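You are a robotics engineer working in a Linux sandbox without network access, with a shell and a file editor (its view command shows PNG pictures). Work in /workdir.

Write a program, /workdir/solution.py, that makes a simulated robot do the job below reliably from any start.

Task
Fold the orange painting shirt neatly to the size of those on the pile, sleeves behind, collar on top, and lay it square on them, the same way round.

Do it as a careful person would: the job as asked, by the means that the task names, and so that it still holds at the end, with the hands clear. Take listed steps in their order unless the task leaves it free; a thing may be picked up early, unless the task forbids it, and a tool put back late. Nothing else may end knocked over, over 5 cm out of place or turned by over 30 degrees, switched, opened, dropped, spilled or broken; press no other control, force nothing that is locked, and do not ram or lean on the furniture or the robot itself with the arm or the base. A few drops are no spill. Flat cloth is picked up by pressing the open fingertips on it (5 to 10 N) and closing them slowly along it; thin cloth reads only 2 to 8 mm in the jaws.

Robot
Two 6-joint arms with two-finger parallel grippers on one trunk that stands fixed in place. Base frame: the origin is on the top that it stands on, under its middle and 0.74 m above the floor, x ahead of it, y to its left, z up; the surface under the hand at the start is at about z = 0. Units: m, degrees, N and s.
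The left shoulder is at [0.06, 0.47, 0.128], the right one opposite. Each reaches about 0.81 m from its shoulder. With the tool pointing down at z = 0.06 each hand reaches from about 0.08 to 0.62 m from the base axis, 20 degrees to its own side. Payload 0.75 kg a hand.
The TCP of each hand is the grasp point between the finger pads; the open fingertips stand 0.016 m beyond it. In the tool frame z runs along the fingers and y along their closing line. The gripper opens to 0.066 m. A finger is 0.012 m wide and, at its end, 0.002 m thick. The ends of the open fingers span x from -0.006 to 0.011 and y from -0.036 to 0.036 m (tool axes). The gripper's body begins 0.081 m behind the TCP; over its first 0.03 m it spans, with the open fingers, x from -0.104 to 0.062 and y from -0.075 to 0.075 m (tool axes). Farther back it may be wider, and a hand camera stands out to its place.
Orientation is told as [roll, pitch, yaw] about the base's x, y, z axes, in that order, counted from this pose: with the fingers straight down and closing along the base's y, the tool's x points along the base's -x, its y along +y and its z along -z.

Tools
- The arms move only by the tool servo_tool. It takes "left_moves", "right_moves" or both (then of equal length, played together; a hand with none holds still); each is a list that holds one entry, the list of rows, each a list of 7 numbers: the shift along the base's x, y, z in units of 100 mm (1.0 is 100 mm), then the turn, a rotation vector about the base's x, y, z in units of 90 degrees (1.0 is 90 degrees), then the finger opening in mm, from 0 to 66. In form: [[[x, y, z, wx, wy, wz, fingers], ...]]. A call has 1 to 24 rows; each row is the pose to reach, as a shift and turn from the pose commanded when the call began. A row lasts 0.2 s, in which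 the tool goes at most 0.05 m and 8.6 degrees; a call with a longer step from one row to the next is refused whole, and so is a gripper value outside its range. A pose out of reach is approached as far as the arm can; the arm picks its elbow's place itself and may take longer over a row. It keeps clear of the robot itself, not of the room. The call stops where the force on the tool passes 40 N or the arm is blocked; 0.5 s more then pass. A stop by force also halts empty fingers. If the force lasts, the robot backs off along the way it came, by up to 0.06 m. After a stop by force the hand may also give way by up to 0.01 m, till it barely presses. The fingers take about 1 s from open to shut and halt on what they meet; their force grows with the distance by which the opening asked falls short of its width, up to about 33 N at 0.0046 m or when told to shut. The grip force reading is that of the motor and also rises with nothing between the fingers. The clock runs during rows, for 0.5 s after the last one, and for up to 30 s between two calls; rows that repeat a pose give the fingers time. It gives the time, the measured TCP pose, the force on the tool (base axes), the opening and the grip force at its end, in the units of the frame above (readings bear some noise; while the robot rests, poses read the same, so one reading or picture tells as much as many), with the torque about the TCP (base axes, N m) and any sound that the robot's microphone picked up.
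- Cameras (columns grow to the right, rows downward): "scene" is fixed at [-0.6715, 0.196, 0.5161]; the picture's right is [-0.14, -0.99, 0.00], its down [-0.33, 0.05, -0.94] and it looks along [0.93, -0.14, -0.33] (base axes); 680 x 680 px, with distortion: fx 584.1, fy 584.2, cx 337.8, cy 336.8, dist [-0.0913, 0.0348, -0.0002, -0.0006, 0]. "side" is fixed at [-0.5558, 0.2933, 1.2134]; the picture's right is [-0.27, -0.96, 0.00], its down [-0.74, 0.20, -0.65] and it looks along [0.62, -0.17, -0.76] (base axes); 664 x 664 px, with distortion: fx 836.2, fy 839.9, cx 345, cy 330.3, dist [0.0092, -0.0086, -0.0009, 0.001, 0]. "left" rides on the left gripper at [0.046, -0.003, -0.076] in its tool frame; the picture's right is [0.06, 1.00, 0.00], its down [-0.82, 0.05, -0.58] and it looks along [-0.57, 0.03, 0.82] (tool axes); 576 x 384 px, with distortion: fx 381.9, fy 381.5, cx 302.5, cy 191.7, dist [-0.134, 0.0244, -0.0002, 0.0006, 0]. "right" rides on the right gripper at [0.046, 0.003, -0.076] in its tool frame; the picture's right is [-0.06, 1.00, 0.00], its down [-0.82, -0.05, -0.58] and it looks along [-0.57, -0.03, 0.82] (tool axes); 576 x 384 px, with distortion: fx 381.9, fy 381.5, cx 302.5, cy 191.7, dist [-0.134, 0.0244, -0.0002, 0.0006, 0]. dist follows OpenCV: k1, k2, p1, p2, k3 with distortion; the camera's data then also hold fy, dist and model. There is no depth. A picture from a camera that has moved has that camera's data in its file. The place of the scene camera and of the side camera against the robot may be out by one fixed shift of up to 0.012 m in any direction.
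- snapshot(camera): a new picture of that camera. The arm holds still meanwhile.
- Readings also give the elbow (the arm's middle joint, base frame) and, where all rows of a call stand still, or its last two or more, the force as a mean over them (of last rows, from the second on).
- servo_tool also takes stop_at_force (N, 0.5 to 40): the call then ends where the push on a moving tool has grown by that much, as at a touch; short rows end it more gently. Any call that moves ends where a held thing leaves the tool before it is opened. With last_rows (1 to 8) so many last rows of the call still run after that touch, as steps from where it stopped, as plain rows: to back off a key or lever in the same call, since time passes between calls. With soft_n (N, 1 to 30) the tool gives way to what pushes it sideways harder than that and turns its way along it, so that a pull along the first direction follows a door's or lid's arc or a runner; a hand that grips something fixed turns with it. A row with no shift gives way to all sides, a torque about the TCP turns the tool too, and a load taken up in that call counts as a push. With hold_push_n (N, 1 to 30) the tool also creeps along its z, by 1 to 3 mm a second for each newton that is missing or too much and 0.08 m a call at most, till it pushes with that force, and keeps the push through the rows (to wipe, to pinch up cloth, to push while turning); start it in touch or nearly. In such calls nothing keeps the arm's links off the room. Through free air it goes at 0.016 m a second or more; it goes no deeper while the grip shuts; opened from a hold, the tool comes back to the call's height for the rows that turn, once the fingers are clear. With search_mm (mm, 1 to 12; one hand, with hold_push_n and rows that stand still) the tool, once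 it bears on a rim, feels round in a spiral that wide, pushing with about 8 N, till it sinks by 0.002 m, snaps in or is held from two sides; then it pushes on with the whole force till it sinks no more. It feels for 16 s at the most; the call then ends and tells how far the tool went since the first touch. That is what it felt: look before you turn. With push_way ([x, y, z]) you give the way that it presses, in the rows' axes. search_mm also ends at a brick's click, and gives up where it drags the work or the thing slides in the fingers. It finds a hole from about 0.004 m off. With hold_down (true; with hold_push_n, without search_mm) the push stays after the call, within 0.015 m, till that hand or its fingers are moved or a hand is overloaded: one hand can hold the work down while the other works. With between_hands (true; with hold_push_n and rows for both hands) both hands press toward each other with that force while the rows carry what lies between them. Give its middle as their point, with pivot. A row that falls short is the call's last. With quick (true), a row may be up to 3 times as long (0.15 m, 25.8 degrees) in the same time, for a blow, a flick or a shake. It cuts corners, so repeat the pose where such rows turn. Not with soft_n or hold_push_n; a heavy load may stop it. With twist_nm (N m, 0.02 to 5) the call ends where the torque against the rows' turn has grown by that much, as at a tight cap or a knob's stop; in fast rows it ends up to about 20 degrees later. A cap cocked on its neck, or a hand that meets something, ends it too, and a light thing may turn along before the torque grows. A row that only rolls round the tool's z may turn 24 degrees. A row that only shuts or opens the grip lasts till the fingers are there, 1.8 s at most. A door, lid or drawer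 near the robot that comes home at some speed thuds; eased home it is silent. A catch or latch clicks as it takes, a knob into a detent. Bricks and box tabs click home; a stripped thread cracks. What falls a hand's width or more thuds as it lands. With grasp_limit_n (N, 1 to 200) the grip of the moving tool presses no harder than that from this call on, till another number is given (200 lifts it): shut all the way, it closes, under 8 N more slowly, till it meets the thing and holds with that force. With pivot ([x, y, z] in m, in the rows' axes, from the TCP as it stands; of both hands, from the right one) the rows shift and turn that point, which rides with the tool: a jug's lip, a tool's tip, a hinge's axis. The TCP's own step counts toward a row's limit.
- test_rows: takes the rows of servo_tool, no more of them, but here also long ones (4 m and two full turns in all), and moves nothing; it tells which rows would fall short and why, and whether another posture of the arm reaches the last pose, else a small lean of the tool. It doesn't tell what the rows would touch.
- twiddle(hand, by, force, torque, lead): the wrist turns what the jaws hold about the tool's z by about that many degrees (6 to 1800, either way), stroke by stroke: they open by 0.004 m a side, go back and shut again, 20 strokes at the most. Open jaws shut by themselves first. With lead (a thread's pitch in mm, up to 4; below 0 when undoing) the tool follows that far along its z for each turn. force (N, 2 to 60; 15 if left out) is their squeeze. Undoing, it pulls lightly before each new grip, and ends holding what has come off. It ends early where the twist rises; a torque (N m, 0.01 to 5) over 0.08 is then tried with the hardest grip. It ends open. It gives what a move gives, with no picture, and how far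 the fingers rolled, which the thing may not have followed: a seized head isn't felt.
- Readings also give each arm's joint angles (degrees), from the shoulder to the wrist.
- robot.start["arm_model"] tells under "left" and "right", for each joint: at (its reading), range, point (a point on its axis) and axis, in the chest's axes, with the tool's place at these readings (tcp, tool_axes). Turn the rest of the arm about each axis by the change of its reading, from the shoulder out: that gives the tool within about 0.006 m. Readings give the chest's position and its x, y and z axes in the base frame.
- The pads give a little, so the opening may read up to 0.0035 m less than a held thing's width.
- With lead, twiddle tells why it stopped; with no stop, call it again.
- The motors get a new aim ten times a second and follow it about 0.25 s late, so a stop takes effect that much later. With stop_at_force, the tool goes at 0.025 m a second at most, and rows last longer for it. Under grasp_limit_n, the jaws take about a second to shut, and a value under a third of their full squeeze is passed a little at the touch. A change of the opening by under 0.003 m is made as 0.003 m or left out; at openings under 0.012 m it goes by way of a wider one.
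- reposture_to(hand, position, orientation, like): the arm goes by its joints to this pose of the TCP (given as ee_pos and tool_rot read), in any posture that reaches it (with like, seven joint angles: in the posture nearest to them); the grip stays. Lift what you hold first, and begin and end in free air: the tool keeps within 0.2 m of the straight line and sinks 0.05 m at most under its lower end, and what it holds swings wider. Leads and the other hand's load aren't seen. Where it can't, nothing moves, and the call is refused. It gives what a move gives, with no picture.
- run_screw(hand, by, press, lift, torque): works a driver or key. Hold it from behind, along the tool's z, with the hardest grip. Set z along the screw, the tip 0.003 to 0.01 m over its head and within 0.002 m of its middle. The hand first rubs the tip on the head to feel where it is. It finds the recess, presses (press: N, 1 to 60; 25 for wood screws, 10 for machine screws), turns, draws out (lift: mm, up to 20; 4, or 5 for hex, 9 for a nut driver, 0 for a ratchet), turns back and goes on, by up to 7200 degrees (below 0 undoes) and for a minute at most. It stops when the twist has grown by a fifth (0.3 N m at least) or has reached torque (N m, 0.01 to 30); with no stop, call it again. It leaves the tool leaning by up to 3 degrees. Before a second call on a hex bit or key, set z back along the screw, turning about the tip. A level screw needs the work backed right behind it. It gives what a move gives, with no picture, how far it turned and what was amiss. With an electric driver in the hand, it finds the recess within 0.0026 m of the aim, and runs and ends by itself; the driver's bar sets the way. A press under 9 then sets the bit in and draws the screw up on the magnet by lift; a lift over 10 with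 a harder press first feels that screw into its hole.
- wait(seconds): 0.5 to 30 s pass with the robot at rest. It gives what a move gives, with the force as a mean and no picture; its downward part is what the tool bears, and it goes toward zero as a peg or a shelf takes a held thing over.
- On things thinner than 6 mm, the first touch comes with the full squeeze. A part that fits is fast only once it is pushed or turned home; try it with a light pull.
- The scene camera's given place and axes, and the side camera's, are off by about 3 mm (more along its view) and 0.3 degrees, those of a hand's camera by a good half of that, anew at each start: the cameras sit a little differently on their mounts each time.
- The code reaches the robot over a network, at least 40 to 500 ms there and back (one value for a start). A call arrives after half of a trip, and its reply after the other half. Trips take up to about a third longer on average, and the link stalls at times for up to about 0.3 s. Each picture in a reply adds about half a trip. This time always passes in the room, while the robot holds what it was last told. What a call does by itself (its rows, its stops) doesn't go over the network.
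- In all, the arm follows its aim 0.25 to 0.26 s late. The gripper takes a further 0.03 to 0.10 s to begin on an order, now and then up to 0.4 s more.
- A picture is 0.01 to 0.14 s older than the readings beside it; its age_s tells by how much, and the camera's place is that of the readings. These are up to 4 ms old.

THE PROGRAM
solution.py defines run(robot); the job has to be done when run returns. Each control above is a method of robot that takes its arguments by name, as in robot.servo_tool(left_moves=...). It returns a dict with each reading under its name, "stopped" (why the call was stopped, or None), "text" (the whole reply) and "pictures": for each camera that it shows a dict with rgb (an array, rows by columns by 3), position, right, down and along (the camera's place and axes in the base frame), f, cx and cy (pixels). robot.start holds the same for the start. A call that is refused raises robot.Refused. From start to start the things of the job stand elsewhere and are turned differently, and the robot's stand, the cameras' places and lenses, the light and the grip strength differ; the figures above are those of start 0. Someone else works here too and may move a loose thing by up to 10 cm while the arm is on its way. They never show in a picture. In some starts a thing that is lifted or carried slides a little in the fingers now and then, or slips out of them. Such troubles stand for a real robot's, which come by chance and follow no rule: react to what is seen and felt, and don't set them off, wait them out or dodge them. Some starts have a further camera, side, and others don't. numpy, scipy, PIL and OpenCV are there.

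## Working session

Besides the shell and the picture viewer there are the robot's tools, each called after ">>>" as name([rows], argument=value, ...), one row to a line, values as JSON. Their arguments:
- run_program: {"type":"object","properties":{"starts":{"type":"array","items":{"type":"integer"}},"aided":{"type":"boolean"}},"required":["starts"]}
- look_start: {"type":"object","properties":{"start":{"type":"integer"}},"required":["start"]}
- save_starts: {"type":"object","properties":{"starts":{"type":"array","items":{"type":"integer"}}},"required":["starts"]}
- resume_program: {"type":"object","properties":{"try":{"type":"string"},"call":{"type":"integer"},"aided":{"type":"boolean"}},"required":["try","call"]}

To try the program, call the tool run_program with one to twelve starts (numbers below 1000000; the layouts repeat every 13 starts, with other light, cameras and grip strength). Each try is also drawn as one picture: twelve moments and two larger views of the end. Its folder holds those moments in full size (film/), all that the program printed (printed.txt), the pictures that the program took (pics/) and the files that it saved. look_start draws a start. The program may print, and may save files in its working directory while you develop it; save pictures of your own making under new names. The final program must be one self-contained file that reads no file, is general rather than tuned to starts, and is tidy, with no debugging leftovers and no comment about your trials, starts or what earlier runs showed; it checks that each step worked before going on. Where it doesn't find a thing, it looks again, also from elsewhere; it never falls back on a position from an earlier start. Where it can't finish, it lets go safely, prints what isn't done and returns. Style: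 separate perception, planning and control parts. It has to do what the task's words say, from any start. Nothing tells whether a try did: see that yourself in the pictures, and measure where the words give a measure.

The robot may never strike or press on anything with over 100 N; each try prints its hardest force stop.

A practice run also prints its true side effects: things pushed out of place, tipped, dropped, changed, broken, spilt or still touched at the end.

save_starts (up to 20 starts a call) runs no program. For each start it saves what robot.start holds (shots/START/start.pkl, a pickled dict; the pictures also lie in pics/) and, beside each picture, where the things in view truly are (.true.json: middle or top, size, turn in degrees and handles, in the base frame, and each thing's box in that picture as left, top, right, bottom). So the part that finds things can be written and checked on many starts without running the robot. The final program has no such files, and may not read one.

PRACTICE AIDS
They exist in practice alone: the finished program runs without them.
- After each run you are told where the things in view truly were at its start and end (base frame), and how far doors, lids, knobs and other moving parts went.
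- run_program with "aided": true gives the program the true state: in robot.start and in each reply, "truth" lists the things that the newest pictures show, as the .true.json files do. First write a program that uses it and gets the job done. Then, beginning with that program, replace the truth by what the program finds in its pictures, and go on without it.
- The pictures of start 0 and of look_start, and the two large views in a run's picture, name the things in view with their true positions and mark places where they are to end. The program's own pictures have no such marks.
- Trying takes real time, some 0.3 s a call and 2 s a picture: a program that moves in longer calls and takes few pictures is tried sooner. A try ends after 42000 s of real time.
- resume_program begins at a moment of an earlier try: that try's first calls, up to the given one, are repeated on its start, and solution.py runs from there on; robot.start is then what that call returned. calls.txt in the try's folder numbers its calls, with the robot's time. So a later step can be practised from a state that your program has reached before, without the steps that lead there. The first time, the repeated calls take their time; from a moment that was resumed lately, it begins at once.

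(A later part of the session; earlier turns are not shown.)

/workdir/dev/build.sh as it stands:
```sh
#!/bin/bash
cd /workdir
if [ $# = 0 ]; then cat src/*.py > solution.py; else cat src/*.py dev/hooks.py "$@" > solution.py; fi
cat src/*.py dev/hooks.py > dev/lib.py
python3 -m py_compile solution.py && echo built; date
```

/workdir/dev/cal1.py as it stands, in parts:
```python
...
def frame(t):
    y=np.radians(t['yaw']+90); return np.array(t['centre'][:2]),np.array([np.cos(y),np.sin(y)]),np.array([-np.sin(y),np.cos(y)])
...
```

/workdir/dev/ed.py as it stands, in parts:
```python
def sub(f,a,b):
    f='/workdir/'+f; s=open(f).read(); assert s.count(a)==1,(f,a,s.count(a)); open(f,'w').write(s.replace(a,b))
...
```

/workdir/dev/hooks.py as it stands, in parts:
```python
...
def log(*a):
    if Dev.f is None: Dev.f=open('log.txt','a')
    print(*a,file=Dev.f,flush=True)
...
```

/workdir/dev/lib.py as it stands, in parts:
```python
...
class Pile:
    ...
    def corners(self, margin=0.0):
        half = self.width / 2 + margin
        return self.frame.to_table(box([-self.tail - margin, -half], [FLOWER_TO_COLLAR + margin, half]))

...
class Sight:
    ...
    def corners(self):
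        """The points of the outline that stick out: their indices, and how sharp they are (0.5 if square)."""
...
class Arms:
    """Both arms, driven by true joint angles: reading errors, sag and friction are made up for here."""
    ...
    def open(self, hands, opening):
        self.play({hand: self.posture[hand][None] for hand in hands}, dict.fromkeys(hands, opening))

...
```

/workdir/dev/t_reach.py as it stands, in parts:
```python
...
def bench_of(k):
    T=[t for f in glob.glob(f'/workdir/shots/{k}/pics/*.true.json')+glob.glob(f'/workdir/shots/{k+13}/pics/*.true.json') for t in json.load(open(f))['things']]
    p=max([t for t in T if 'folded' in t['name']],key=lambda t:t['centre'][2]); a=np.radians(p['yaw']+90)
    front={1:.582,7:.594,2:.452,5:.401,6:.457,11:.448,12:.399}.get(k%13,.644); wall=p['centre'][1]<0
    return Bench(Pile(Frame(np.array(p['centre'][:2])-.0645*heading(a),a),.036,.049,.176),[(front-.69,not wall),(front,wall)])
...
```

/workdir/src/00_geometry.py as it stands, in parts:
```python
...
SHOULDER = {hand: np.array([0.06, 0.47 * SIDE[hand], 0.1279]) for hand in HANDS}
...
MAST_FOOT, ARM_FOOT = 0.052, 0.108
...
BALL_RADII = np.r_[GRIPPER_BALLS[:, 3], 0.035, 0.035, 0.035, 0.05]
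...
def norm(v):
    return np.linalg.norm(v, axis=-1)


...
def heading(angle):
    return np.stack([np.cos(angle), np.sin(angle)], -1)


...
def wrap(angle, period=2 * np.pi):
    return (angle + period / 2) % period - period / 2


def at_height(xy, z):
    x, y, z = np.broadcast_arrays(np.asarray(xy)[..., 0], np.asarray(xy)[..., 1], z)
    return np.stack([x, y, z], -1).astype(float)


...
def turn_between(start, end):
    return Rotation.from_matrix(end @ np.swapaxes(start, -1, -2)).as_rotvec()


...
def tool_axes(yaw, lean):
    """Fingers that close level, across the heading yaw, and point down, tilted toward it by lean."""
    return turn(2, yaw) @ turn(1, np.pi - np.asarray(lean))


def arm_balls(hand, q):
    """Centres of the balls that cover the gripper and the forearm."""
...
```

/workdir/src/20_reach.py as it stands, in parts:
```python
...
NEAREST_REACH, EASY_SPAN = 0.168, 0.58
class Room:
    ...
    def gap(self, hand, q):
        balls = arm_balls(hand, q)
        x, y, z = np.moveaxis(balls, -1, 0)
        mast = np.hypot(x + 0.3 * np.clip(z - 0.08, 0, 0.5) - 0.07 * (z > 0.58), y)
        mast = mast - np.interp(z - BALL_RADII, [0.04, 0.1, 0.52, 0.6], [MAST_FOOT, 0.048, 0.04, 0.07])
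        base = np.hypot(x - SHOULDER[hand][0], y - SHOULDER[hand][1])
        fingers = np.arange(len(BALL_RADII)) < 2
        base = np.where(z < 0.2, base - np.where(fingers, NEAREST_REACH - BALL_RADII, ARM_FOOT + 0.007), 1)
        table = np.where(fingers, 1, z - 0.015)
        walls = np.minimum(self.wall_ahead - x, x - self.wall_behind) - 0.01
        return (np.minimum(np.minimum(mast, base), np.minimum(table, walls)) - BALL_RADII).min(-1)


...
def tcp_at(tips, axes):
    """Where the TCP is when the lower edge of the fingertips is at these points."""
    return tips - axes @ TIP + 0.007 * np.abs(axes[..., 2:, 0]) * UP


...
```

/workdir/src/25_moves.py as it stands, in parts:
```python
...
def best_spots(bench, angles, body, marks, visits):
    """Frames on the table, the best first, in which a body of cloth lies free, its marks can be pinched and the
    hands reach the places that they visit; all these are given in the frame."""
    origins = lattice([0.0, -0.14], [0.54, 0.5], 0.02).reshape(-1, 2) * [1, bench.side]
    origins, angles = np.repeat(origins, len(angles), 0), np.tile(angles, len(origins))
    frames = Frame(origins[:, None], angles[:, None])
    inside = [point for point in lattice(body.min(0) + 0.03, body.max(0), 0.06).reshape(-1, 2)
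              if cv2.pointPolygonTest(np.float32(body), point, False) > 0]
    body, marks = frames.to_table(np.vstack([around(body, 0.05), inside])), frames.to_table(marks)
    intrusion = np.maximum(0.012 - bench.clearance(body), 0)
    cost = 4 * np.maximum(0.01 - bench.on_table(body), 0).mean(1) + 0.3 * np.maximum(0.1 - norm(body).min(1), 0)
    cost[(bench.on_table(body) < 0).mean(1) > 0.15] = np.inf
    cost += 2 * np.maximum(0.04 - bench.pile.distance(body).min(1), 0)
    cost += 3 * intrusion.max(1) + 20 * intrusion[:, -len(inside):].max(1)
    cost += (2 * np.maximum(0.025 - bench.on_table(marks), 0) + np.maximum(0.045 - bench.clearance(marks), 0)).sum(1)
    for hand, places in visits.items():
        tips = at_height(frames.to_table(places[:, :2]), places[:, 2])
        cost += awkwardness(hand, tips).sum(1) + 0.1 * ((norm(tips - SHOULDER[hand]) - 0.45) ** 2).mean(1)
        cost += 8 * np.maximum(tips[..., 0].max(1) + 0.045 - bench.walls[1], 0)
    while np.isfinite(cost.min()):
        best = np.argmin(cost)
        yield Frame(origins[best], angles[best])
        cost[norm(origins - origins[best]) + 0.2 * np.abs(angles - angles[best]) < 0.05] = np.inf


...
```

```bash
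cd /workdir; cat dev/hooks.py dev/x6.py dev/t_spots.py dev/tr.sh dev/t_reach.py
```

```text
# ---------------- dev hooks
import pickle, time, os, re, traceback
np.set_printoptions(precision=4, suppress=True, linewidth=220)
class Dev:
    calls=0; truth=None; state={}; f=None; t0=time.time()
def log(*a):
    if Dev.f is None: Dev.f=open('log.txt','a')
    print(*a,file=Dev.f,flush=True)
def shirt_truth():
    return next((t for t in Dev.truth or [] if 'painting' in t['name']),None)
def start_no(): return int(re.search(r'start(\d+)',os.getcwd()).group(1))
class Proxy:
    def __init__(s,r): s.r=r; s.start=r.start; s.Refused=r.Refused; Dev.truth=r.start.get('truth')
    def __getattr__(s,n):
        def f(**k):
            o=getattr(s.r,n)(**k); Dev.calls+=1
            if o.get('truth') and any('painting' in t['name'] for t in o['truth']): Dev.truth=o['truth']
            return o
        return f
def save_state(arms):
    d={k:v for k,v in arms.__dict__.items() if k not in('robot','room')}; d['room']=dict(arms.room.__dict__)
    pickle.dump((d,Dev.state),open(f'd/st{Dev.calls:03d}.pkl','wb'))
def load_arms(robot,path):
    d,Dev.state=pickle.load(open(path,'rb')); a=Arms.__new__(Arms); a.__dict__.update(d); a.room=Room(); a.room.__dict__.update(d['room']); a.robot=robot
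    Dev.calls=int(re.search(r'st(\d+)\.pkl',path).group(1)); return a
_send,_view=Arms.send,Arms.view
def send(self,tracks,openings,quick):
    try: _send(self,tracks,openings,quick)
    finally:
        o=self.reply
        x=[l for l in o['text'].split('\n') if not l.startswith(('left_','right_','clock','chest','left joints','right joints'))]
        for h in tracks:
            log(f"#{Dev.calls} t={o['clock']:.1f} r={time.time()-Dev.t0:.0f} {h[0]} n={len(tracks[h])}{'q' if quick else ''} tip",self.tip(h).round(3),'err',((self.tip(h,True)-self.tip(h))*1e3).round(1),'q',np.degrees(self.posture[h]).round().astype(int),'F',o[h+'_wrist_force'],'w',round(o[h+'_grip_width']*1e3,1),o[h+'_finger_force'],o['stopped'] or '',x or '')
        save_state(self)
def view(self,camera):
    v=_view(self,camera); d=dict(v.__dict__); d['rgb']=cv2.imencode('.png',v.rgb)[1]; d['truth']=Dev.truth
    pickle.dump(d,open(f'd/v{Dev.calls:03d}_{camera}.pkl','wb')); t=shirt_truth(); v.no=Dev.calls
    log(f'#{Dev.calls} view {camera}',*([t['own_corners'],t['neck'],t['lies_open'],t['top_z'],'C',t['corners']] if t else []))
    if hasattr(self,'mount'): save_state(self)
    return v
Arms.send,Arms.view=send,view
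def show(rgb,name,marks=(),polys=()):
    a=cv2.resize(rgb,None,fx=2,fy=2,interpolation=cv2.INTER_LINEAR)
    for p in polys: cv2.polylines(a,[np.int32(to_cells(p)[:,::-1]*2+1)],True,(0,255,0),1)
    for m in marks: cv2.circle(a,tuple(np.int32(to_cells(m)[::-1]*2+1).tolist()),4,(0,255,255),-1)
    cv2.imwrite(f'm{Dev.calls:03d}_{name}.jpg',a[::-1,::-1,::-1])
def lie_polys(lie):
    m=lie.depth(MAP_XY)>0
    P=lie.place(around(PATTERN,.004))
    for f in lie.folds: P=np.where(f.beyond(P)[:,None]>0,f.mirror(P),P)
    return [P]
def draw(rgb,marks=(),polys=(),cloth=None,half=.33,z=2):
    a=cv2.resize(rgb,None,fx=z,fy=z,interpolation=cv2.INTER_LINEAR)
    for p in polys: cv2.polylines(a,[np.int32(to_cells(p)[:,::-1]*z+z/2)],True,(0,255,0),1)
    for m in marks: cv2.circle(a,tuple(np.int32(to_cells(m)[::-1]*z+z/2).tolist()),4,(0,255,255),-1)
    if cloth is not None:
        P=MAP_XY[cloth]; c=np.int32(to_cells((P.min(0)+P.max(0))/2)*z); n=int(half/CELL*z)
        a=np.pad(a,((n,n),(n,n),(0,0)))[c[0]:c[0]+2*n,c[1]:c[1]+2*n]
    return np.ascontiguousarray(a[::-1,::-1,::-1])
os.makedirs('d',exist_ok=True) if 'runs' in os.getcwd() else None

def VAR(name,options,salt=0):
    """balanced choice by start number"""
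    import zlib
    k=STARTS.index(start_no()) if start_no() in STARTS else start_no()%12
    p=np.random.default_rng(zlib.crc32(name.encode())+salt).permutation(12); v=options[p[k]%len(options)]; log('VAR',name,v); return v
STARTS=[]; LIMIT=5400
class TimeUp(Exception): pass
def note(sight,name,lie=None,marks=(),polys=()):
    cv2.imwrite(f'm{Dev.calls:03d}_{name}.jpg',draw(sight.rgb,marks,(lie_polys(lie) if lie else [])+list(polys),sight.cloth))
    if lie: log('LIE',name,'misfit',round(lie.misfit(sight)*1e3,1),'lack',round(lie.lack(sight).max()*1e3),lie.frame.origin,round(np.degrees(lie.frame.angle)),'strain',lie.strain.round(3),'folds',len(lie.folds),'print',sight.petals.sum())
_look,_act,_co,_settle,_lg=Job.survey,Job.act,Arms.carry_out,Job.settle_in,Job.let_go
def look(self,*a,**k):
    s=_look(self,*a,**k); Dev.state.update(bench=self.bench,expected=self.expected,moves=self.moves); save_state(self.arms)
    pickle.dump(([v.no for v in s.views],s.height,pack_bench(self.bench)),open(f'd/look{Dev.calls:03d}.pkl','wb')); return s
def pack_bench(b): p=b.pile; return {**b.__dict__,'pile':(p.frame.origin,p.frame.angle,p.height,p.tail,p.width)}
def unpack_bench(d):
    b=Bench.__new__(Bench); b.__dict__.update(d); p=d['pile']; b.pile=Pile(Frame(*p[:2]),*p[2:]); return b
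def save_state(arms):
    d={k:v for k,v in arms.__dict__.items() if k not in('robot','room')}; d['room']=dict(arms.room.__dict__)
    st=dict(Dev.state)
    if 'bench' in st: st['bench']=pack_bench(st['bench'])
    pickle.dump((d,st),open(f'd/st{Dev.calls:03d}.pkl','wb'))
_mi=Move.__init__
def mi(self,*a,**k):
    self.name=[f.name for f in traceback.extract_stack() if f.name.startswith('plan_')][0][5:]; self.waypoints=a[2]
    try: _mi(self,*a,**k)
    except Trouble as e: log('noplan',self.name,e); raise
Move.__init__=mi
def co(self,move,*a):
    if time.time()-Dev.t0>LIMIT: raise TimeUp()
    log('MOVE',move.name,round(move.cost,2),move.count,'from',move.waypoints[0][:,:3].round(3).tolist(),'to',move.waypoints[-1][:,:3].round(3).tolist(),a)
    r=_co(self,move,*a); log('held',r); Dev.last=move; return r
Arms.carry_out=co
def settle(self):
    _settle(self); b=self.bench; p=b.pile
    log('BENCH',b.back,b.front,b.walls,b.folder,p.corners().mean(0),np.degrees(p.frame.angle),p.height,p.tail,p.width,{h:np.degrees(e[:6]).round(1) for h,e in self.arms.errors.items()})
def lg(self): log('LETGO',traceback.format_exc().split('\n')[-2]); _lg(self)
Job.survey,Job.settle_in,Job.let_go=look,settle,lg
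_pc=posture_costs
def posture_costs(hand,stroke,room,other):
    c,q=_pc(hand,stroke,room,other); bad=np.nonzero(~np.isfinite(c).any((1,2)))[0]
    if len(bad): log('blocked',hand,type(other).__name__,bad,stroke.points[bad[0]].round(3))
    return c,q

_ch=Unfolding.choose
def ch(self,sight,lie):
    F=find_flanks(sight); t=shirt_truth()
    def err(f):
        if not t: return -1
        C=np.array(t['own_corners'])[:,:2]; return round(1e3*min(max(norm(f.hem-C[i]),norm(f.cuff-C[j])) for i,j in((0,3),(1,2))))
    log('STATE',self.stage,'misfit',round(lie.misfit(sight)*1e3,1),'lack',round(lie.lack(sight).max()*1e3),'share',round(sight.share(),2),'print',sight.petals.sum(),'flanks',[(round(f.doubt*1e3),err(f)) for f in F[:3]])
    marks=[];name='none'
    try:
        r=_ch(self,sight,lie)
        if r[1]: marks=r[1].waypoints[0][:,:2]; name=r[1].name[:4]
        return r
    finally:
        if 'runs' in os.getcwd(): note(sight,name+(f'{F[0].doubt*1e3:.0f}' if F else ''),None,marks,lie_polys(lie) if lie.misfit(sight)<.02 else [])
Unfolding.choose=ch
_pi=Arms.pinch
def pi(self,hands,*a):
    try: _pi(self,hands,*a)
    finally:
        o=self.reply
        for h in hands: log(f"#{Dev.calls} t={o['clock']:.1f} PINCH {h[0]}",self.tip(h,True).round(4),'aim',self.tip(h).round(4),'F',o[h+'_wrist_force'],'w',round(o[h+'_grip_width']*1e3,1),o[h+'_finger_force'],o['stopped'] or '')
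Arms.pinch=pi
def resumed(robot,run,n):
    job=Job.__new__(Job); job.arms=load_arms(Proxy(robot),f'/workdir/runs/{run:03d}_start{start_no()}/d/st{n:03d}.pkl')
    job.bench=unpack_bench(Dev.state['bench']); Dev.state['bench']=job.bench; job.expected=Dev.state['expected']; job.misses=0; job.moves=Dev.state.get('moves',0); job.stacked=False
    job.cameras={h:job.arms.view(h) for h in HANDS}; job.lookouts={h:Lookouts(v,Room()) for h,v in job.cameras.items()}
    return job
def closeup(v,c,ang,h,name):
    cv2.imwrite(f'm{Dev.calls:03d}_{name}.jpg',v.sample(at_height(Frame(c,ang).to_table(lattice([-.17,-.17],[.17,.17],.0006)),h))[::-1,::-1,::-1])
def oblique(job,c,h,name):
    arms=job.arms
    for hand in HANDS:
        P=at_height(c,h); places=P+.27*unit(at_height(heading(np.arange(24)*np.pi/12),.6))
        q,pl,_=camera_postures(job.cameras[hand],places,unit(P-places),arms.room)
        pair={hand:q,OTHER[hand]:PARKED}; ok=(gap_between_arms(pair['left'],pair['right'])>.05)&((arm_balls(hand,q)[...,2]-BALL_RADII).min(-1)>.095)
        if not ok.any(): continue
        q=q[ok]; arms.take_up({hand:q[np.argmin(np.abs(q[:,5])+np.abs(q[:,3]))]}); cv2.imwrite(f'm{Dev.calls+1:03d}_{name}.jpg',arms.view(hand).rgb[...,::-1])

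_isf=is_flat
def is_flat(sight,lie,ease=0):
    r=_isf(sight,lie,ease)
    if (r or lie.folds) and 'runs' in os.getcwd():
        note(sight,('side' if lie.folds else 'flat')+('' if r else 'BAD'),lie); log('halfwidths',[(-f.beyond(lie.place([[0,0],[.42,0]]))-FOLD_LOSS).round(3) for f in lie.folds])
    return r
def od(o): return f'{o.frame.origin.round(3)} {np.degrees(wrap(o.frame.angle)):.1f} L {o.length:.3f} W {o.width:.3f} bulge {o.bulge:.3f} tips {o.tips.ravel()} widths {np.diff(o.limits([.02,o.length/2,o.length-.05],1),axis=0)[0]}'
_pt,_ph,_il,_oh,_st=plan_towing,plan_half_fold,Packet.is_sound,overhang,Job.stack
def plan_towing(b,r,s): log('STRIP',od(s)); return _pt(b,r,s)
def plan_half_fold(b,r,s):
    log('TOWED',od(s))
    if 'runs' in os.getcwd(): note(s.sight,'towed',polys=[s.frame.to_table(s.corners())])
    return _ph(b,r,s)
def il(s,pile,ease):
    r=_il(s,pile,ease); Dev.packet=s; t=shirt_truth()
    log('PACKET',r,s.is_square(pile,ease),od(s),'flower',s.frame.to_local(s.chest.origin),'ang',np.degrees(wrap(s.chest.angle-s.frame.angle)).round(1),f'skew {s.skew:.3f} stray {s.stray:.3f} gap {pile.distance(s.frame.to_table(s.tips)).min():.3f}',t and s.frame.to_local(np.array(t['own_corners'])[:2,:2]).ravel())
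    if 'runs' in os.getcwd(): closeup(s.sight.views[0],s.frame.to_table([.115,0]),s.frame.angle,.018,('packet' if r else 'BAD')+f'{s.length*1e3:.0f}s{s.skew*1e3:.0f}')
    return r
Packet.is_sound=il
def overhang(v,pile):
    r=_oh(v,pile); c=find_chest(v,pile.height+PACKET_HEIGHT,pile.frame.origin); f=Dev.packet.frame_with(c); T=place_on_pile(pile,Dev.packet)
    log('TOP overhang',round(r,3),'shift',T.to_local(f.to_table([.11,0]))-[.11,0],'turn',np.degrees(wrap(f.angle-T.angle)).round(1),'gaps',np.abs(pile.frame.to_local(f.to_table(Dev.packet.corners()))-pile.frame.to_local(pile.corners())).max().round(3))
    closeup(v,pile.corners().mean(0),pile.frame.angle,pile.height+.02,'piled'); return r
_run=run
def run(robot):
    try: _run(Proxy(robot))
    except TimeUp: print('dev time limit')
LIMIT=9000
_stack=Job.stack
def stack(self,*a):
    _stack(self,*a); pile=self.bench.pile
    try: oblique(self,pile.corners().mean(0),pile.height+.02,'ob')
    except Trouble: pass
Job.stack=stack
from t_reach import *
ims=[];L=[]
for k in map(int,sys.argv[1:] or range(13)):
    b=bench_of(k); room=Room(*b.walls); S=np.array([1,b.side])
    im=np.full(MAP_SHAPE+(3,),60,np.uint8); im[b.on_table(MAP_XY)>0]=220; im[b.clearance(MAP_XY)<0]=120
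    rope=painted(b,polygon_mask(np.array([[.18,0],[.18,.3],[.3,.44],[.33,.25]])*S))
    for name,col,f in (('in',(255,0,0),lambda:plan_drawing_out(b,room,rope,[np.array([.3,.44])*S],True)),('out',(255,150,0),lambda:plan_drawing_out(b,room,rope,[np.array([.3,.44])*S],False)),('stre',(0,150,0),lambda:plan_stretching(b,room,rope,np.array([.18,0]))),('spre',(0,0,255),lambda:plan_spreading(b,room,np.array([[.35,.2],[.33,-.12]])*S))):
        m=f()
        if m is None: print(k,name,'NONE'); continue
        if m.cost>.3: print(k,name,m.cost)
        cv2.polylines(im,[np.int32(to_cells(m.outcome)[:,::-1])],True,col,2)
        for p in np.array(m.waypoints[4:]).swapaxes(0,1): cv2.polylines(im,[np.int32(to_cells(p[:,:2])[:,::-1])],False,col,1)
    ims.append(im[::-1,::-1].copy()); L.append(str(k))
cv2.imwrite('/workdir/v/a.png',mont(ims,4,480,L))
#!/bin/bash
cd /workdir/dev; export OMP_NUM_THREADS=1 OPENBLAS_NUM_THREADS=1; (./py t_reach.py 0 1 2 3 4 5 6 > /tmp/a.txt 2>&1 & ./py t_reach.py 7 8 9 10 11 12 > /tmp/b.txt 2>&1; wait); cat /tmp/a.txt /tmp/b.txt | sed 's/tilt/t/g; s/ tw-\?[0-3]\b//g; s/cost //; s/ n [0-9]*//; s/ 0\./ ./g; s/r0\././g' | tr -d '\n' | sed 's/\([0-9]* lay\)/\n\1/g'; echo
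from ld import *
import lib,json,time
lib.log=lambda *a: os.environ.get('V') and print('   ',*a)
exec(os.environ.get('X',''),lib.__dict__)
def bench_of(k):
    T=[t for f in glob.glob(f'/workdir/shots/{k}/pics/*.true.json')+glob.glob(f'/workdir/shots/{k+13}/pics/*.true.json') for t in json.load(open(f))['things']]
    p=max([t for t in T if 'folded' in t['name']],key=lambda t:t['centre'][2]); a=np.radians(p['yaw']+90)
    front={1:.582,7:.594,2:.452,5:.401,6:.457,11:.448,12:.399}.get(k%13,.644); wall=p['centre'][1]<0
    return Bench(Pile(Frame(np.array(p['centre'][:2])-.0645*heading(a),a),.036,.049,.176),[(front-.69,not wall),(front,wall)])
def painted(b,mask):
    s=Sight(b,.004); s.rgb[:]=200; s.rgb[mask]=(190,95,55); s.quality[:]=1; s.trace_cloth(); return s
def ob(b,poly,a): return Oblong(painted(b,polygon_mask(poly)),a)
def desc(m):
    out=f'cost {m.cost:.2f} n {m.count}'
    for i,(h,t) in enumerate(m.tracks.items()):
        p,A=tool_pose(h,t); out+=f' | {h[0]}'
        for r,w in ((m.pinch,m.waypoints[0]),(m.release,m.waypoints[-1])):
            out+=f' r{norm((p[r]-SHOULDER[h])[:2]):.2f} tilt{np.degrees(np.arccos(-A[r,2,2])):.0f} tw{np.degrees(wrap(bearing(A[r,:2,1])-np.pi/2-w[i,3],np.pi)):.0f}'
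    return out
if __name__=='__main__':
  for k in map(int,sys.argv[1:] or range(13)):
    b=bench_of(k); room=Room(*b.walls)
    m=plan_spreading(b,room,np.array([[.35,.2*b.side],[.33,-.12*b.side]])); o=m.outcome
    f=Frame((o[0]+o[-1])/2,bearing(o[8]-(o[0]+o[-1])/2)); print(' ',k,'lay',f.origin.round(2),np.degrees(f.angle).round())
    lie=Lie(f)
    for sign in (-b.side,b.side):
        fold=side_fold(lie,sign,.176)
        try: plan_side_fold(b,room,painted(b,lie.depth(MAP_XY)>0),lie,sign,fold)
        except Trouble as e: print('  side',e)
        lie=Lie(f,lie.folds+[fold])
    st=Oblong(painted(b,lie.depth(MAP_XY)>0),f.angle)
    try:
        m=plan_towing(b,room,st); tow=st.length-st.frame.beyond(m.outcome).max(); print(f'  tow {tow:.2f}',desc(m))
        top=Oblong(painted(b,(lie.depth(MAP_XY+tow*f.ahead)>0)&(b.pile.distance(MAP_XY)>.02)),f.angle)
        m=plan_half_fold(b,room,top); print(f'  fold h {m.waypoints[2][0,2]:.2f} gap {b.pile.distance(around(m.outcome,.01)).min():.3f}',desc(m))
        p=ob(b,m.outcome,f.angle+np.pi); T=place_on_pile(b.pile,p)
        p.tips=np.array([[.23,.05],[.23,-.05]]); p.collar_lane=0; p.skew=.02; p.excess=lambda pile:0; p.width=.188
        try: print('  refold',desc(plan_refolding(b,room,p)))
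        except Trouble: print('  refold NO')
        m=plan_carrying(b,room,p,p.frame,T); print('  carry',desc(m))
        m=plan_clearing(b,room); print('  clear',round(m.cost,2),end='')
        m=plan_carrying(b,room,p,T,p.frame); print('  back',desc(m))
    except Trouble as e: print('  ',e)
```

```bash
cd /workdir/dev; V=1 ./py t_spots.py 2 5 6 11 12 2>&1 | tail -40; V=1 ./py t_reach.py 1 | tail; grep -n "def plan_stretching" -A22 /tmp/src_v4/25_moves.py; grep -h -B3 -A1 "fell short" ../runs/017_*/log.txt | cut -c1-420 | head -40
```

```text
    blocked right ndarray [30 31 32 33 34] [ 0.148 -0.352  0.012]
    noplan stretching the right hand cannot follow the path
    blocked right ndarray [30 31 32 33 34] [ 0.1   -0.337  0.012]
    noplan stretching the right hand cannot follow the path
    blocked right ndarray [30 31 32 33 34] [ 0.188 -0.392  0.012]
    noplan stretching the right hand cannot follow the path
    blocked right ndarray [31 32 33 34] [ 0.168 -0.375  0.012]
    noplan stretching the right hand cannot follow the path
    blocked right ndarray [31 32 33 34] [ 0.188 -0.435  0.012]
    noplan stretching the right hand cannot follow the path
    blocked right ndarray [32 33 34] [ 0.108 -0.338  0.015]
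    noplan stretching the right hand cannot follow the path
    blocked right ndarray [30 31 32 33 34] [ 0.14  -0.357  0.012]
    noplan stretching the right hand cannot follow the path
11 stre NONE
    blocked right ndarray [30 31 32 33 34] [ 0.168 -0.372  0.012]
    noplan stretching the right hand cannot follow the path
    blocked right ndarray [31 32 33 34 35] [ 0.112 -0.338  0.012]
    noplan stretching the right hand cannot follow the path
    blocked right ndarray [32 33 34 35] [ 0.14  -0.357  0.012]
    noplan stretching the right hand cannot follow the path
    blocked right ndarray [26 27 28 29 30 31] [ 0.151 -0.364  0.124]
    noplan stretching the right hand cannot follow the path
12 stre NONE
    STRIP [ 0.22 -0.1 ] 90.0 L 0.439 W 0.161 bulge 0.002 tips [ 0.439  0.048  0.439 -0.05 ] widths [0.157 0.161 0.165]
  tow 0.19 cost 0.07 n 16 | r r0.44 tilt20 tw-0 r0.30 tilt20 tw-0 | l r0.56 tilt10 tw-0 r0.73 tilt54 tw-13
    TOWED [ 0.22  -0.291] 90.0 L 0.439 W 0.161 bulge 0.002 tips [ 0.439  0.052  0.439 -0.052] widths [0.033 0.161 0.165]
    blocked left ndarray [0 1 2 3] [0.164 0.13  0.075]
    noplan half_fold the left hand cannot follow the path
  fold h 0.12 gap 0.037 cost 0.27 n 25 | r r0.61 tilt26 tw7 r0.36 tilt15 tw-0 | l r0.41 tilt20 tw0 r0.62 tilt23 tw1
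  refold cost 0.22 n 22 | r r0.42 tilt20 tw-0 r0.40 tilt25 tw-0 | l r0.60 tilt24 tw-1 r0.59 tilt10 tw-0
    blocked right ndarray [21 22 23 26 27 28] [ 0.057 -0.324  0.14 ]
    noplan carrying the right hand cannot follow the path
   the right hand cannot follow the path
156:def plan_stretching(bench, room, sight, head):
157-    """Both hands lift a drawn-out shirt by its head and its tail, so that it falls open, and lay it down."""
158-    tails = sight.ranked_corners(lambda corners: norm(corners - head))
159-    heads = sight.ranked_corners(lambda corners: norm(corners - tails[0]) - 0.5 * norm(corners - head))
160-    options = [np.array([sight.grip_at(end).origin for end in (heads[0], tail)]) for tail in tails[:2]]
161-    options = [grips[np.argsort(-bench.side * grips[:, 1])] for grips in options if norm(grips[0] - grips[1]) > 0.33]
162-
163-    def plan(grips):
164-        half = min(norm(grips[0] - grips[1]) + 0.02, 0.48) / 2
165-        ends = np.array([[half, 0], [-half, 0]])
166-        moves = []
167-        for sign in (1, -1):
168-            body = np.vstack([1.08 * ends, [[0.12 - half, -0.3 * sign], [half - 0.12, -0.26 * sign]]])
169-            marks = [body[[2]] * 0.95, ends[[1]] + [0, 0.02 * sign]]
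170-            angles = np.radians(90 * bench.side + sign * np.arange(-7.5, 31, 7.5))
171-            moves.append(plan_two_handed_lay(bench, room, grips, ends, body, np.array([0, sign]), angles, marks, 0.034))
172-        if not any(moves):
173-            raise Trouble("no room to lay the shirt")
174-        return min(filter(None, moves), key=lambda move: move.cost - 20 * min(bench.on_table(move.outcome).min(), 0))
175-
176-    return first_possible(plan, zip(grips for grips in options if within_reach(bench, grips)), 2)
177-
178-
#67 t=135.8 r=1220 r n=13q tip [0.181 0.027 0.075] err [-2.7  3.   1.9] q [ 76  34  66   0  80 -10] F [-0.8, -5.4, 0.0] w 31.8 0.0  
#70 t=139.4 r=1237 l n=2 tip [0.208 0.466 0.016] err [0. 0. 0.] q [ -41    9  142   28   78 -163] F [1.0, 0.3, 1.3] w 31.8 0.1  ["left hand out of reach, approached as far as the arm can: row 2 (row 2: the arm would meet the robot's body; short by 0.012 m and 1.0 degrees)"]
#70 t=139.4 r=1237 r n=2 tip [0.179 0.027 0.009] err [0. 0. 0.] q [ 77  38  73   0  69 -10] F [1.1, 0.9, 1.1] w 31.8 0.1  ["left hand out of reach, approached as far as the arm can: row 2 (row 2: the arm would meet the robot's body; short by 0.012 m and 1.0 degrees)"]
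LETGO <run_path>.Trouble: a move was cut short (it fell short)
#71 t=140.5 r=1268 r n=1 tip [0.179 0.027 0.009] err [ 0.1 -0.1 -1.6] q [ 77  38  73   0  69 -10] F [1.0, 0.4, 1.9] w 31.8 0.1  
```

```bash
cd /workdir/dev; cat > /tmp/p.py <<'E'
from t_reach import *
for k in range(13):
    b=bench_of(k); print(k,b.front,b.pile.corners().mean(0).round(3),np.degrees(wrap(b.pile.frame.angle)).round())
E
cp /tmp/p.py p_.py; ./py p_.py; rm p_.py; ls ../shots
```

```text
0 0.644 [ 0.239 -0.158] 7.0
1 0.582 [ 0.134 -0.265] -10.0
2 0.452 [0.212 0.249] 167.0
3 0.644 [ 0.288 -0.3  ] 26.0
4 0.644 [ 0.278 -0.242] -28.0
5 0.401 [0.152 0.252] -146.0
6 0.457 [0.221 0.263] -177.0
7 0.594 [ 0.19  -0.236] 10.0
8 0.644 [ 0.281 -0.279] 10.0
9 0.644 [ 0.277 -0.296] -18.0
10 0.644 [ 0.211 -0.254] 28.0
11 0.448 [0.156 0.209] 167.0
12 0.399 [0.101 0.222] -151.0
0
1
10
11
12
13
14
15
16
17
18
19
2
20
21
22
23
24
25
26
27
28
29
3
30
31
32
4
5
6
7
8
9
```

```bash
cd /workdir/dev; cat > p_.py <<'E'
from t_reach import *
q=np.radians([-41,9,142,28,78,-163]); B=arm_balls('left',q); print(np.c_[norm(B[:,:2]-SHOULDER['left'][:2]),B[:,2],BALL_RADII].round(3))
import re
R=[]
for f in glob.glob('/workdir/runs/*/log.txt'):
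    for l in open(f):
        m=re.match(r'#(\d+) t=\S+ (?:r=\S+ )?([lr]) n=\S+ tip \[(.*?)\].*? q \[(.*?)\]',l)
        if m:
            h={'l':'left','r':'right'}[m[2]]; p=np.array(m[3].split(),float)
            r=norm(p[:2]-SHOULDER[h][:2])
            if r<.2 and p[2]<.22 or 'meet' in l: R.append((round(r,3),p[2],f.split('/')[-2],m[1],m[4],'meet' in l))
for r in sorted(R)[:40]: print(r)
E
./py p_.py; grep -h BENCH $(grep -l "would meet" ../runs/017*/log.txt) | cut -c1-300
```

```text
[[0.154 0.038 0.015]
 [0.168 0.062 0.03 ]
 [0.231 0.09  0.028]
 [0.156 0.091 0.028]
 [0.169 0.161 0.038]
 [0.203 0.05  0.022]
 [0.214 0.117 0.042]
 [0.252 0.153 0.042]
 [0.22  0.21  0.035]
 [0.186 0.271 0.035]
 [0.15  0.336 0.035]
 [0.106 0.415 0.05 ]]
(np.float64(0.085), np.float64(0.179), '009_start23', '13', ' 32 -53 136   8 100 -29', False)
(np.float64(0.094), np.float64(0.195), '006_start10', '12', '-27 -41 143  30 120 -14', False)
(np.float64(0.101), np.float64(0.192), '017_start38', '17', '-29 -40 145  33 119 -17', False)
(np.float64(0.106), np.float64(0.192), '017_start35', '44', '-36 -44 144  34 117 -20', False)
(np.float64(0.109), np.float64(0.194), '009_start19', '14', '-28 -49 140  32 112 -28', False)
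(np.float64(0.113), np.float64(0.199), '009_start15', '14', '-31 -48 141  35 114 -30', False)
(np.float64(0.124), np.float64(0.087), '009_start18', '182', ' 76 -30 144  -6  80 -20', False)
(np.float64(0.129), np.float64(0.162), '007_start1', '19', '-12   1 140  34 116  -6', False)
(np.float64(0.131), np.float64(0.13), '006_start10', '15', ' 89 -46 144 -19  84  -2', False)
(np.float64(0.131), np.float64(0.184), '017_start38', '11', ' 86 -69 144 -28  89 -50', False)
(np.float64(0.132), np.float64(0.087), '009_start18', '71', ' 74 -33 145  -4  77 -22', False)
(np.float64(0.133), np.float64(0.132), '006_start16', '9', '  8 -42 141  14  85 -35', False)
(np.float64(0.135), np.float64(0.135), '006_start8', '9', ' 15 -46 142  12  83 -46', False)
(np.float64(0.147), np.float64(0.192), '009_start14', '25', '-38 -57 145  42 103 149', False)
(np.float64(0.147), np.float64(0.196), '006_start9', '15', '-43 -57 152  48 118  19', False)
(np.float64(0.148), np.float64(0.016), '017_start26', '70', ' -41    9  142   28   78 -163', True)
(np.float64(0.148), np.float64(0.016), '017_start26', '73', ' -41    9  142   28   78 -163', False)
(np.float64(0.148), np.float64(0.075), '017_start26', '67', ' -42    1  139   29   93 -159', False)
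(np.float64(0.148), np.float64(0.13), '017_start26', '74', ' -37  -11  133   26  102 -152', False)
(np.float64(0.149), np.float64(0.013), '009_start24', '68', ' 38 -17 152 -14  57 -40', True)
(np.float64(0.149), np.float64(0.013), '009_start24', '71', ' 38 -17 152 -14  57 -40', False)
(np.float64(0.149), np.float64(0.13), '009_start24', '72', ' 38 -33 137 -12  86 -50', False)
(np.float64(0.149), np.float64(0.194), '007_start1', '25', '-48 -50 148  46 110 121', False)
(np.float64(0.152), np.float64(0.138), '010_start19', '155', ' 18 -16 132  23  99  13', False)
(np.float64(0.153), np.float64(0.138), '012_start19', '155', ' 63 -31 133   3  88 158', False)
(np.float64(0.154), np.float64(0.087), '009_start24', '126', ' 44 -31 144  -8  73 -51', False)
(np.float64(0.154), np.float64(0.178), '009_start20', '13', ' 96 -62 145 -31  84 -60', False)
(np.float64(0.155), np.float64(0.137), '013_start19', '162', ' 39 -19 133  23  96  14', False)
(np.float64(0.155), np.float64(0.146), '015_start19', '155', ' 62 -31 132   2  89 155', False)
(np.float64(0.155), np.float64(0.178), '017_start33', '13', ' 96 -62 145 -31  84 -60', False)
(np.float64(0.156), np.float64(0.075), '009_start25', '126', ' 42 -24 145 -21  76 -46', False)
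(np.float64(0.156), np.float64(0.081), '009_start24', '133', ' 48 -28 144 -12  73 -44', True)
(np.float64(0.156), np.float64(0.081), '009_start24', '136', ' 48 -28 144 -12  73 -44', False)
(np.float64(0.156), np.float64(0.087), '009_start24', '104', ' 46 -35 146   0  70 -51', False)
(np.float64(0.156), np.float64(0.13), '009_start24', '137', ' 48 -32 136 -12  85 -50', False)
(np.float64(0.157), np.float64(0.01), '009_start25', '129', ' 41 -12 151 -23  59 -38', True)
(np.float64(0.157), np.float64(0.01), '009_start25', '132', ' 41 -12 151 -23  59 -38', False)
(np.float64(0.157), np.float64(0.13), '009_start25', '133', ' 36 -30 136 -16  86 -51', False)
(np.float64(0.159), np.float64(0.122), '009_start23', '16', '100 -27 140 -27  87  -8', False)
(np.float64(0.159), np.float64(0.2), '007_start2', '14', '-51 -57 157  54 120  12', True)
BENCH -0.051000000000000004 0.642 (np.float64(-0.251), np.float64(0.642)) left [ 0.2365 -0.1541] 7.423623630077904 0.03665596855473539 0.04799999999999992 0.182 {'left': array([ 1.2, -0.1,  0.1, -3.9, -0.2,  2.3]), 'right': array([-0.5, -0.2,  0.1,  2.1, -0.2,  2.5])}
```

View /workdir/start0/pics/000_side.png

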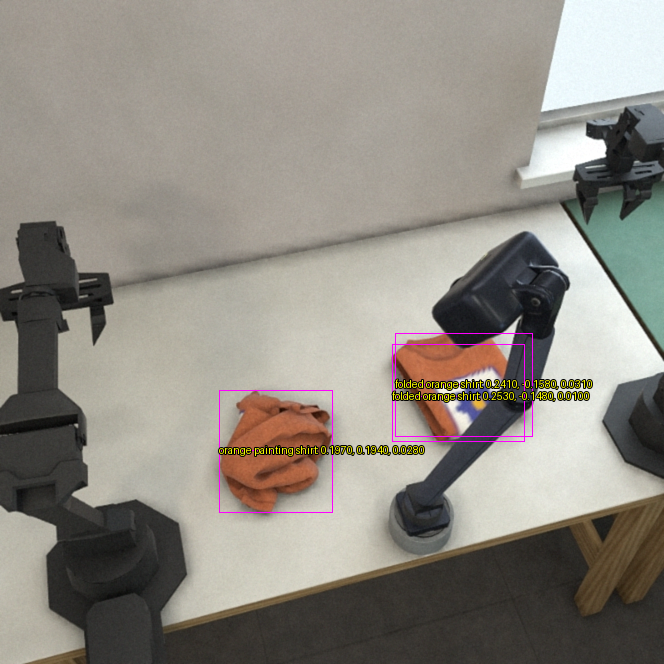

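```bash
cd /workdir/dev; cat ed.py; grep -h "^#133 " ../runs/009_start24/log.txt | cut -c1-400; cat > p_.py <<'E'
from ed import *
sub('20_reach.py','''        base = np.where(z < 0.2, base - np.where(fingers, NEAREST_REACH - BALL_RADII, ARM_FOOT + 0.007), 1)
''','''        nearest = np.interp(z - BALL_RADII, [0.03, 0.09], [NEAREST_REACH, 0.135])
        base = np.where(z < 0.2, base - np.where(fingers, nearest - BALL_RADII, ARM_FOOT + 0.007), 1)
''')
sub('25_moves.py','''        cost += 8 * np.maximum(tips[..., 0].max(1) + 0.045 - bench.walls[1], 0)
''','''        cost += 8 * np.maximum(tips[..., 0].max(1) + 0.045 - bench.walls[1], 0)
        cost += 20 * np.maximum(NEAREST_REACH + 0.025 - norm(tips[..., :2] - SHOULDER[hand][:2]).min(1), 0)
''')
E
./py p_.py; ./build.sh dev/x6.py; V=1 ./py t_spots.py 2 5 6 11 12 1 7 0 2>&1 | tail -20
```

```text
def sub(f,a,b):
    f='/workdir/'+f; s=open(f).read(); assert s.count(a)==1,(f,a,s.count(a)); open(f,'w').write(s.replace(a,b))
def between(f,a,b,new):
    f='/workdir/'+f; s=open(f).read(); i=s.index(a); j=s.index(b,i+1) if b else len(s); open(f,'w').write(s[:i]+new+s[j:])
#133 t=334.5 r=3502 l n=11q tip [ 0.135 -0.073  0.078] err [0. 0. 0.] q [82 38 59  0 78  1] F [-0.6, 5.1, -0.5] w 32.1 0.1  ["right hand out of reach, approached as far as the arm can: row 10 (row 10: the arm would meet the robot's body; short by 0.009 m and 3.0 degrees)"]
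#133 t=334.5 r=3502 r n=11q tip [ 0.193 -0.389  0.081] err [0. 0. 0.] q [ 48 -28 144 -12  73 -44] F [1.3, 1.3, 0.4] w 32.1 0.1  ["right hand out of reach, approached as far as the arm can: row 10 (row 10: the arm would meet the robot's body; short by 0.009 m and 3.0 degrees)"]
built
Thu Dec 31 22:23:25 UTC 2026
    noplan stretching the right hand cannot follow the path
    blocked right ndarray [31 32 33 34] [ 0.168 -0.375  0.012]
    noplan stretching the right hand cannot follow the path
    blocked right ndarray [31 32 33 34] [ 0.188 -0.435  0.012]
    noplan stretching the right hand cannot follow the path
    blocked right ndarray [32 33 34] [ 0.108 -0.338  0.015]
    noplan stretching the right hand cannot follow the path
    blocked right ndarray [30 31 32 33 34] [ 0.14  -0.357  0.012]
    noplan stretching the right hand cannot follow the path
11 stre NONE
    blocked right ndarray [30 31 32 33 34] [ 0.168 -0.372  0.012]
    noplan stretching the right hand cannot follow the path
    blocked right ndarray [31 32 33 34 35] [ 0.112 -0.338  0.012]
    noplan stretching the right hand cannot follow the path
    blocked right ndarray [32 33 34 35] [ 0.14  -0.357  0.012]
    noplan stretching the right hand cannot follow the path
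    blocked right ndarray [26 27 28 29 30 31] [ 0.151 -0.364  0.124]
    noplan stretching the right hand cannot follow the path
12 stre NONE
1 stre 0.3490406506844904Traceback (most recent call last):
  File "/workdir/dev/p_.py", line 2, in <module>
    sub('20_reach.py','''        base = np.where(z < 0.2, base - np.where(fingers, NEAREST_REACH - BALL_RADII, ARM_FOOT + 0.007), 1)
    ~~~^^^^^^^^^^^^^^^^^^^^^^^^^^^^^^^^^^^^^^^^^^^^^^^^^^^^^^^^^^^^^^^^^^^^^^^^^^^^^^^^^^^^^^^^^^^^^^^^^^^^^^^^^^^^^^^^^^^^^^^^^^^^^
    ''','''        nearest = np.interp(z - BALL_RADII, [0.03, 0.09], [NEAREST_REACH, 0.135])
    ^^^^^^^^^^^^^^^^^^^^^^^^^^^^^^^^^^^^^^^^^^^^^^^^^^^^^^^^^^^^^^^^^^^^^^^^^^^^^^^^^^^^^^^^
            base = np.where(z < 0.2, base - np.where(fingers, nearest - BALL_RADII, ARM_FOOT + 0.007), 1)
            ^^^^^^^^^^^^^^^^^^^^^^^^^^^^^^^^^^^^^^^^^^^^^^^^^^^^^^^^^^^^^^^^^^^^^^^^^^^^^^^^^^^^^^^^^^^^^
    ''')
    ^^^^
  File "/workdir/dev/ed.py", line 2, in sub
    f='/workdir/'+f; s=open(f).read(); assert s.count(a)==1,(f,a,s.count(a)); open(f,'w').write(s.replace(a,b))
                       ~~~~^^^
FileNotFoundError: [Errno 2] No such file or directory: '/workdir/20_reach.py'
```

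View /workdir/v/a.png

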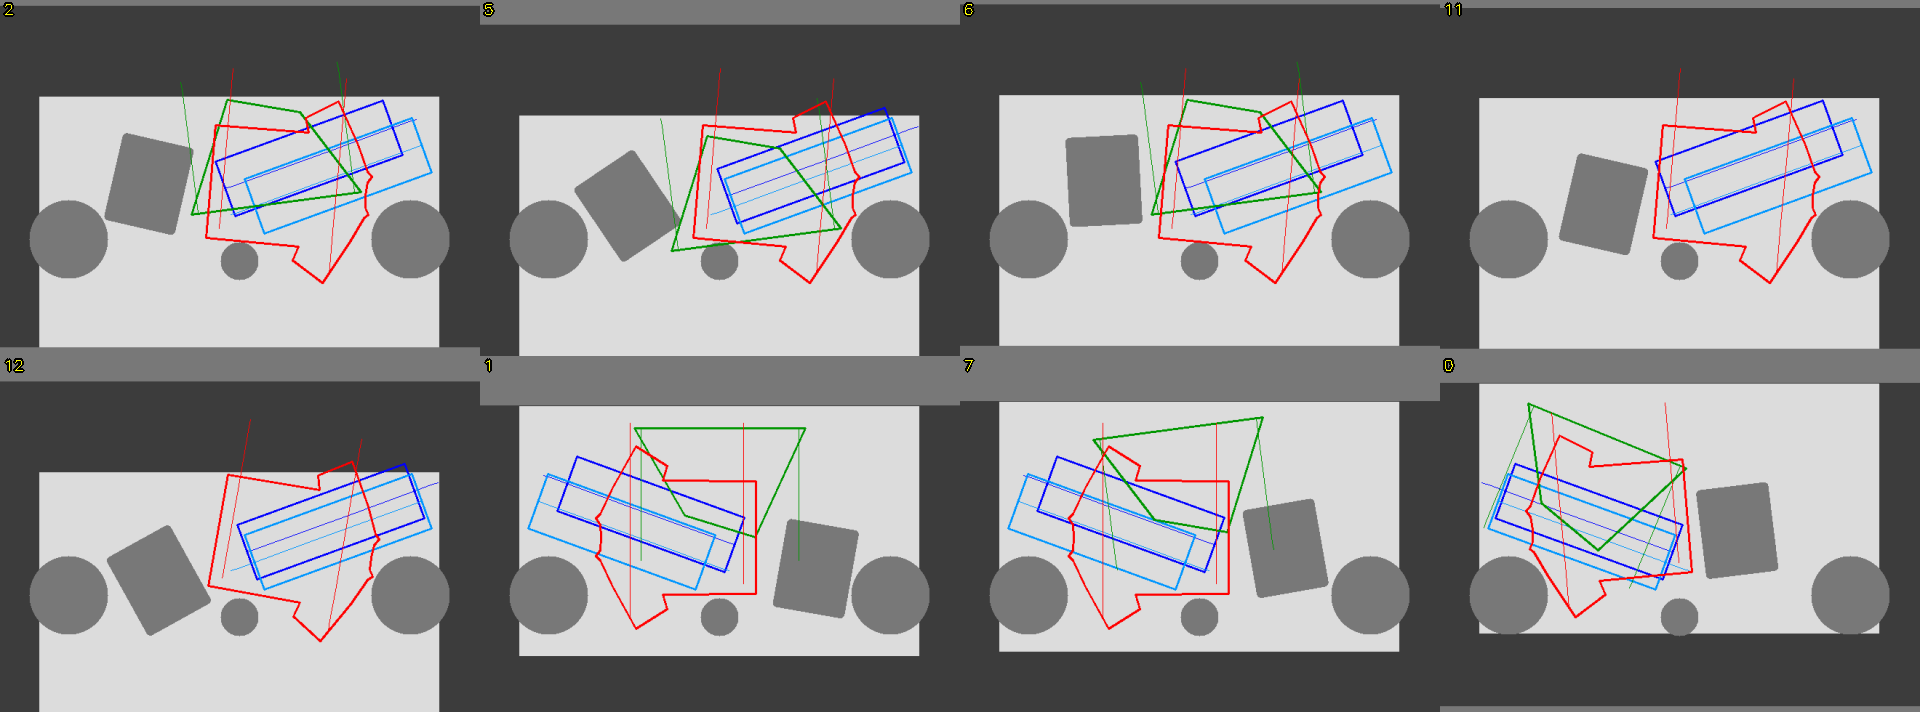

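```bash
cd /workdir; cat > dev/x7.py <<'E'
def run(robot):
    arms=Arms(robot); out=[]
    def test(hand,tips,axes,opening):
        o,A=arms.order[hand]
        rows=np.column_stack([10*(tcp_at(tips,axes)-o),turn_between(A,axes)/(np.pi/2),np.full(len(tips),opening)])
        try: return robot.test_rows(**{hand+'_moves':[rows.tolist()]})['text']
        except robot.Refused as e: return 'REFUSED '+str(e)
    hand='right'
    for b in range(0,121,15):
        for z in (0.0,.04,.075,.11,.15):
            r=np.r_[.25,np.linspace(.21,.10,23)]; a=np.radians(b)
            tips=at_height(SHOULDER[hand][:2]+r[:,None]*heading(a),z)
            axes=np.tile(tool_axes(a,-.35),(24,1,1))
            out.append(('base',b,z,r,test(hand,tips,axes,32)))
    for b in range(-120,61,20):
        for z in (0.0,.075,.15):
            r=np.r_[.25,np.linspace(.16,.05,23)]; a=np.radians(b)
            tips=at_height(r[:,None]*heading(a),z)
            axes=np.tile(tool_axes(a,0),(24,1,1))
            out.append(('mast',b,z,r,test(hand,tips,axes,32)))
    pickle.dump(out,open('map.pkl','wb')); print(out[0][-1][:600])
E
dev/build.sh dev/x7.py
```

```text
built
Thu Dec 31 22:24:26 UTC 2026
```

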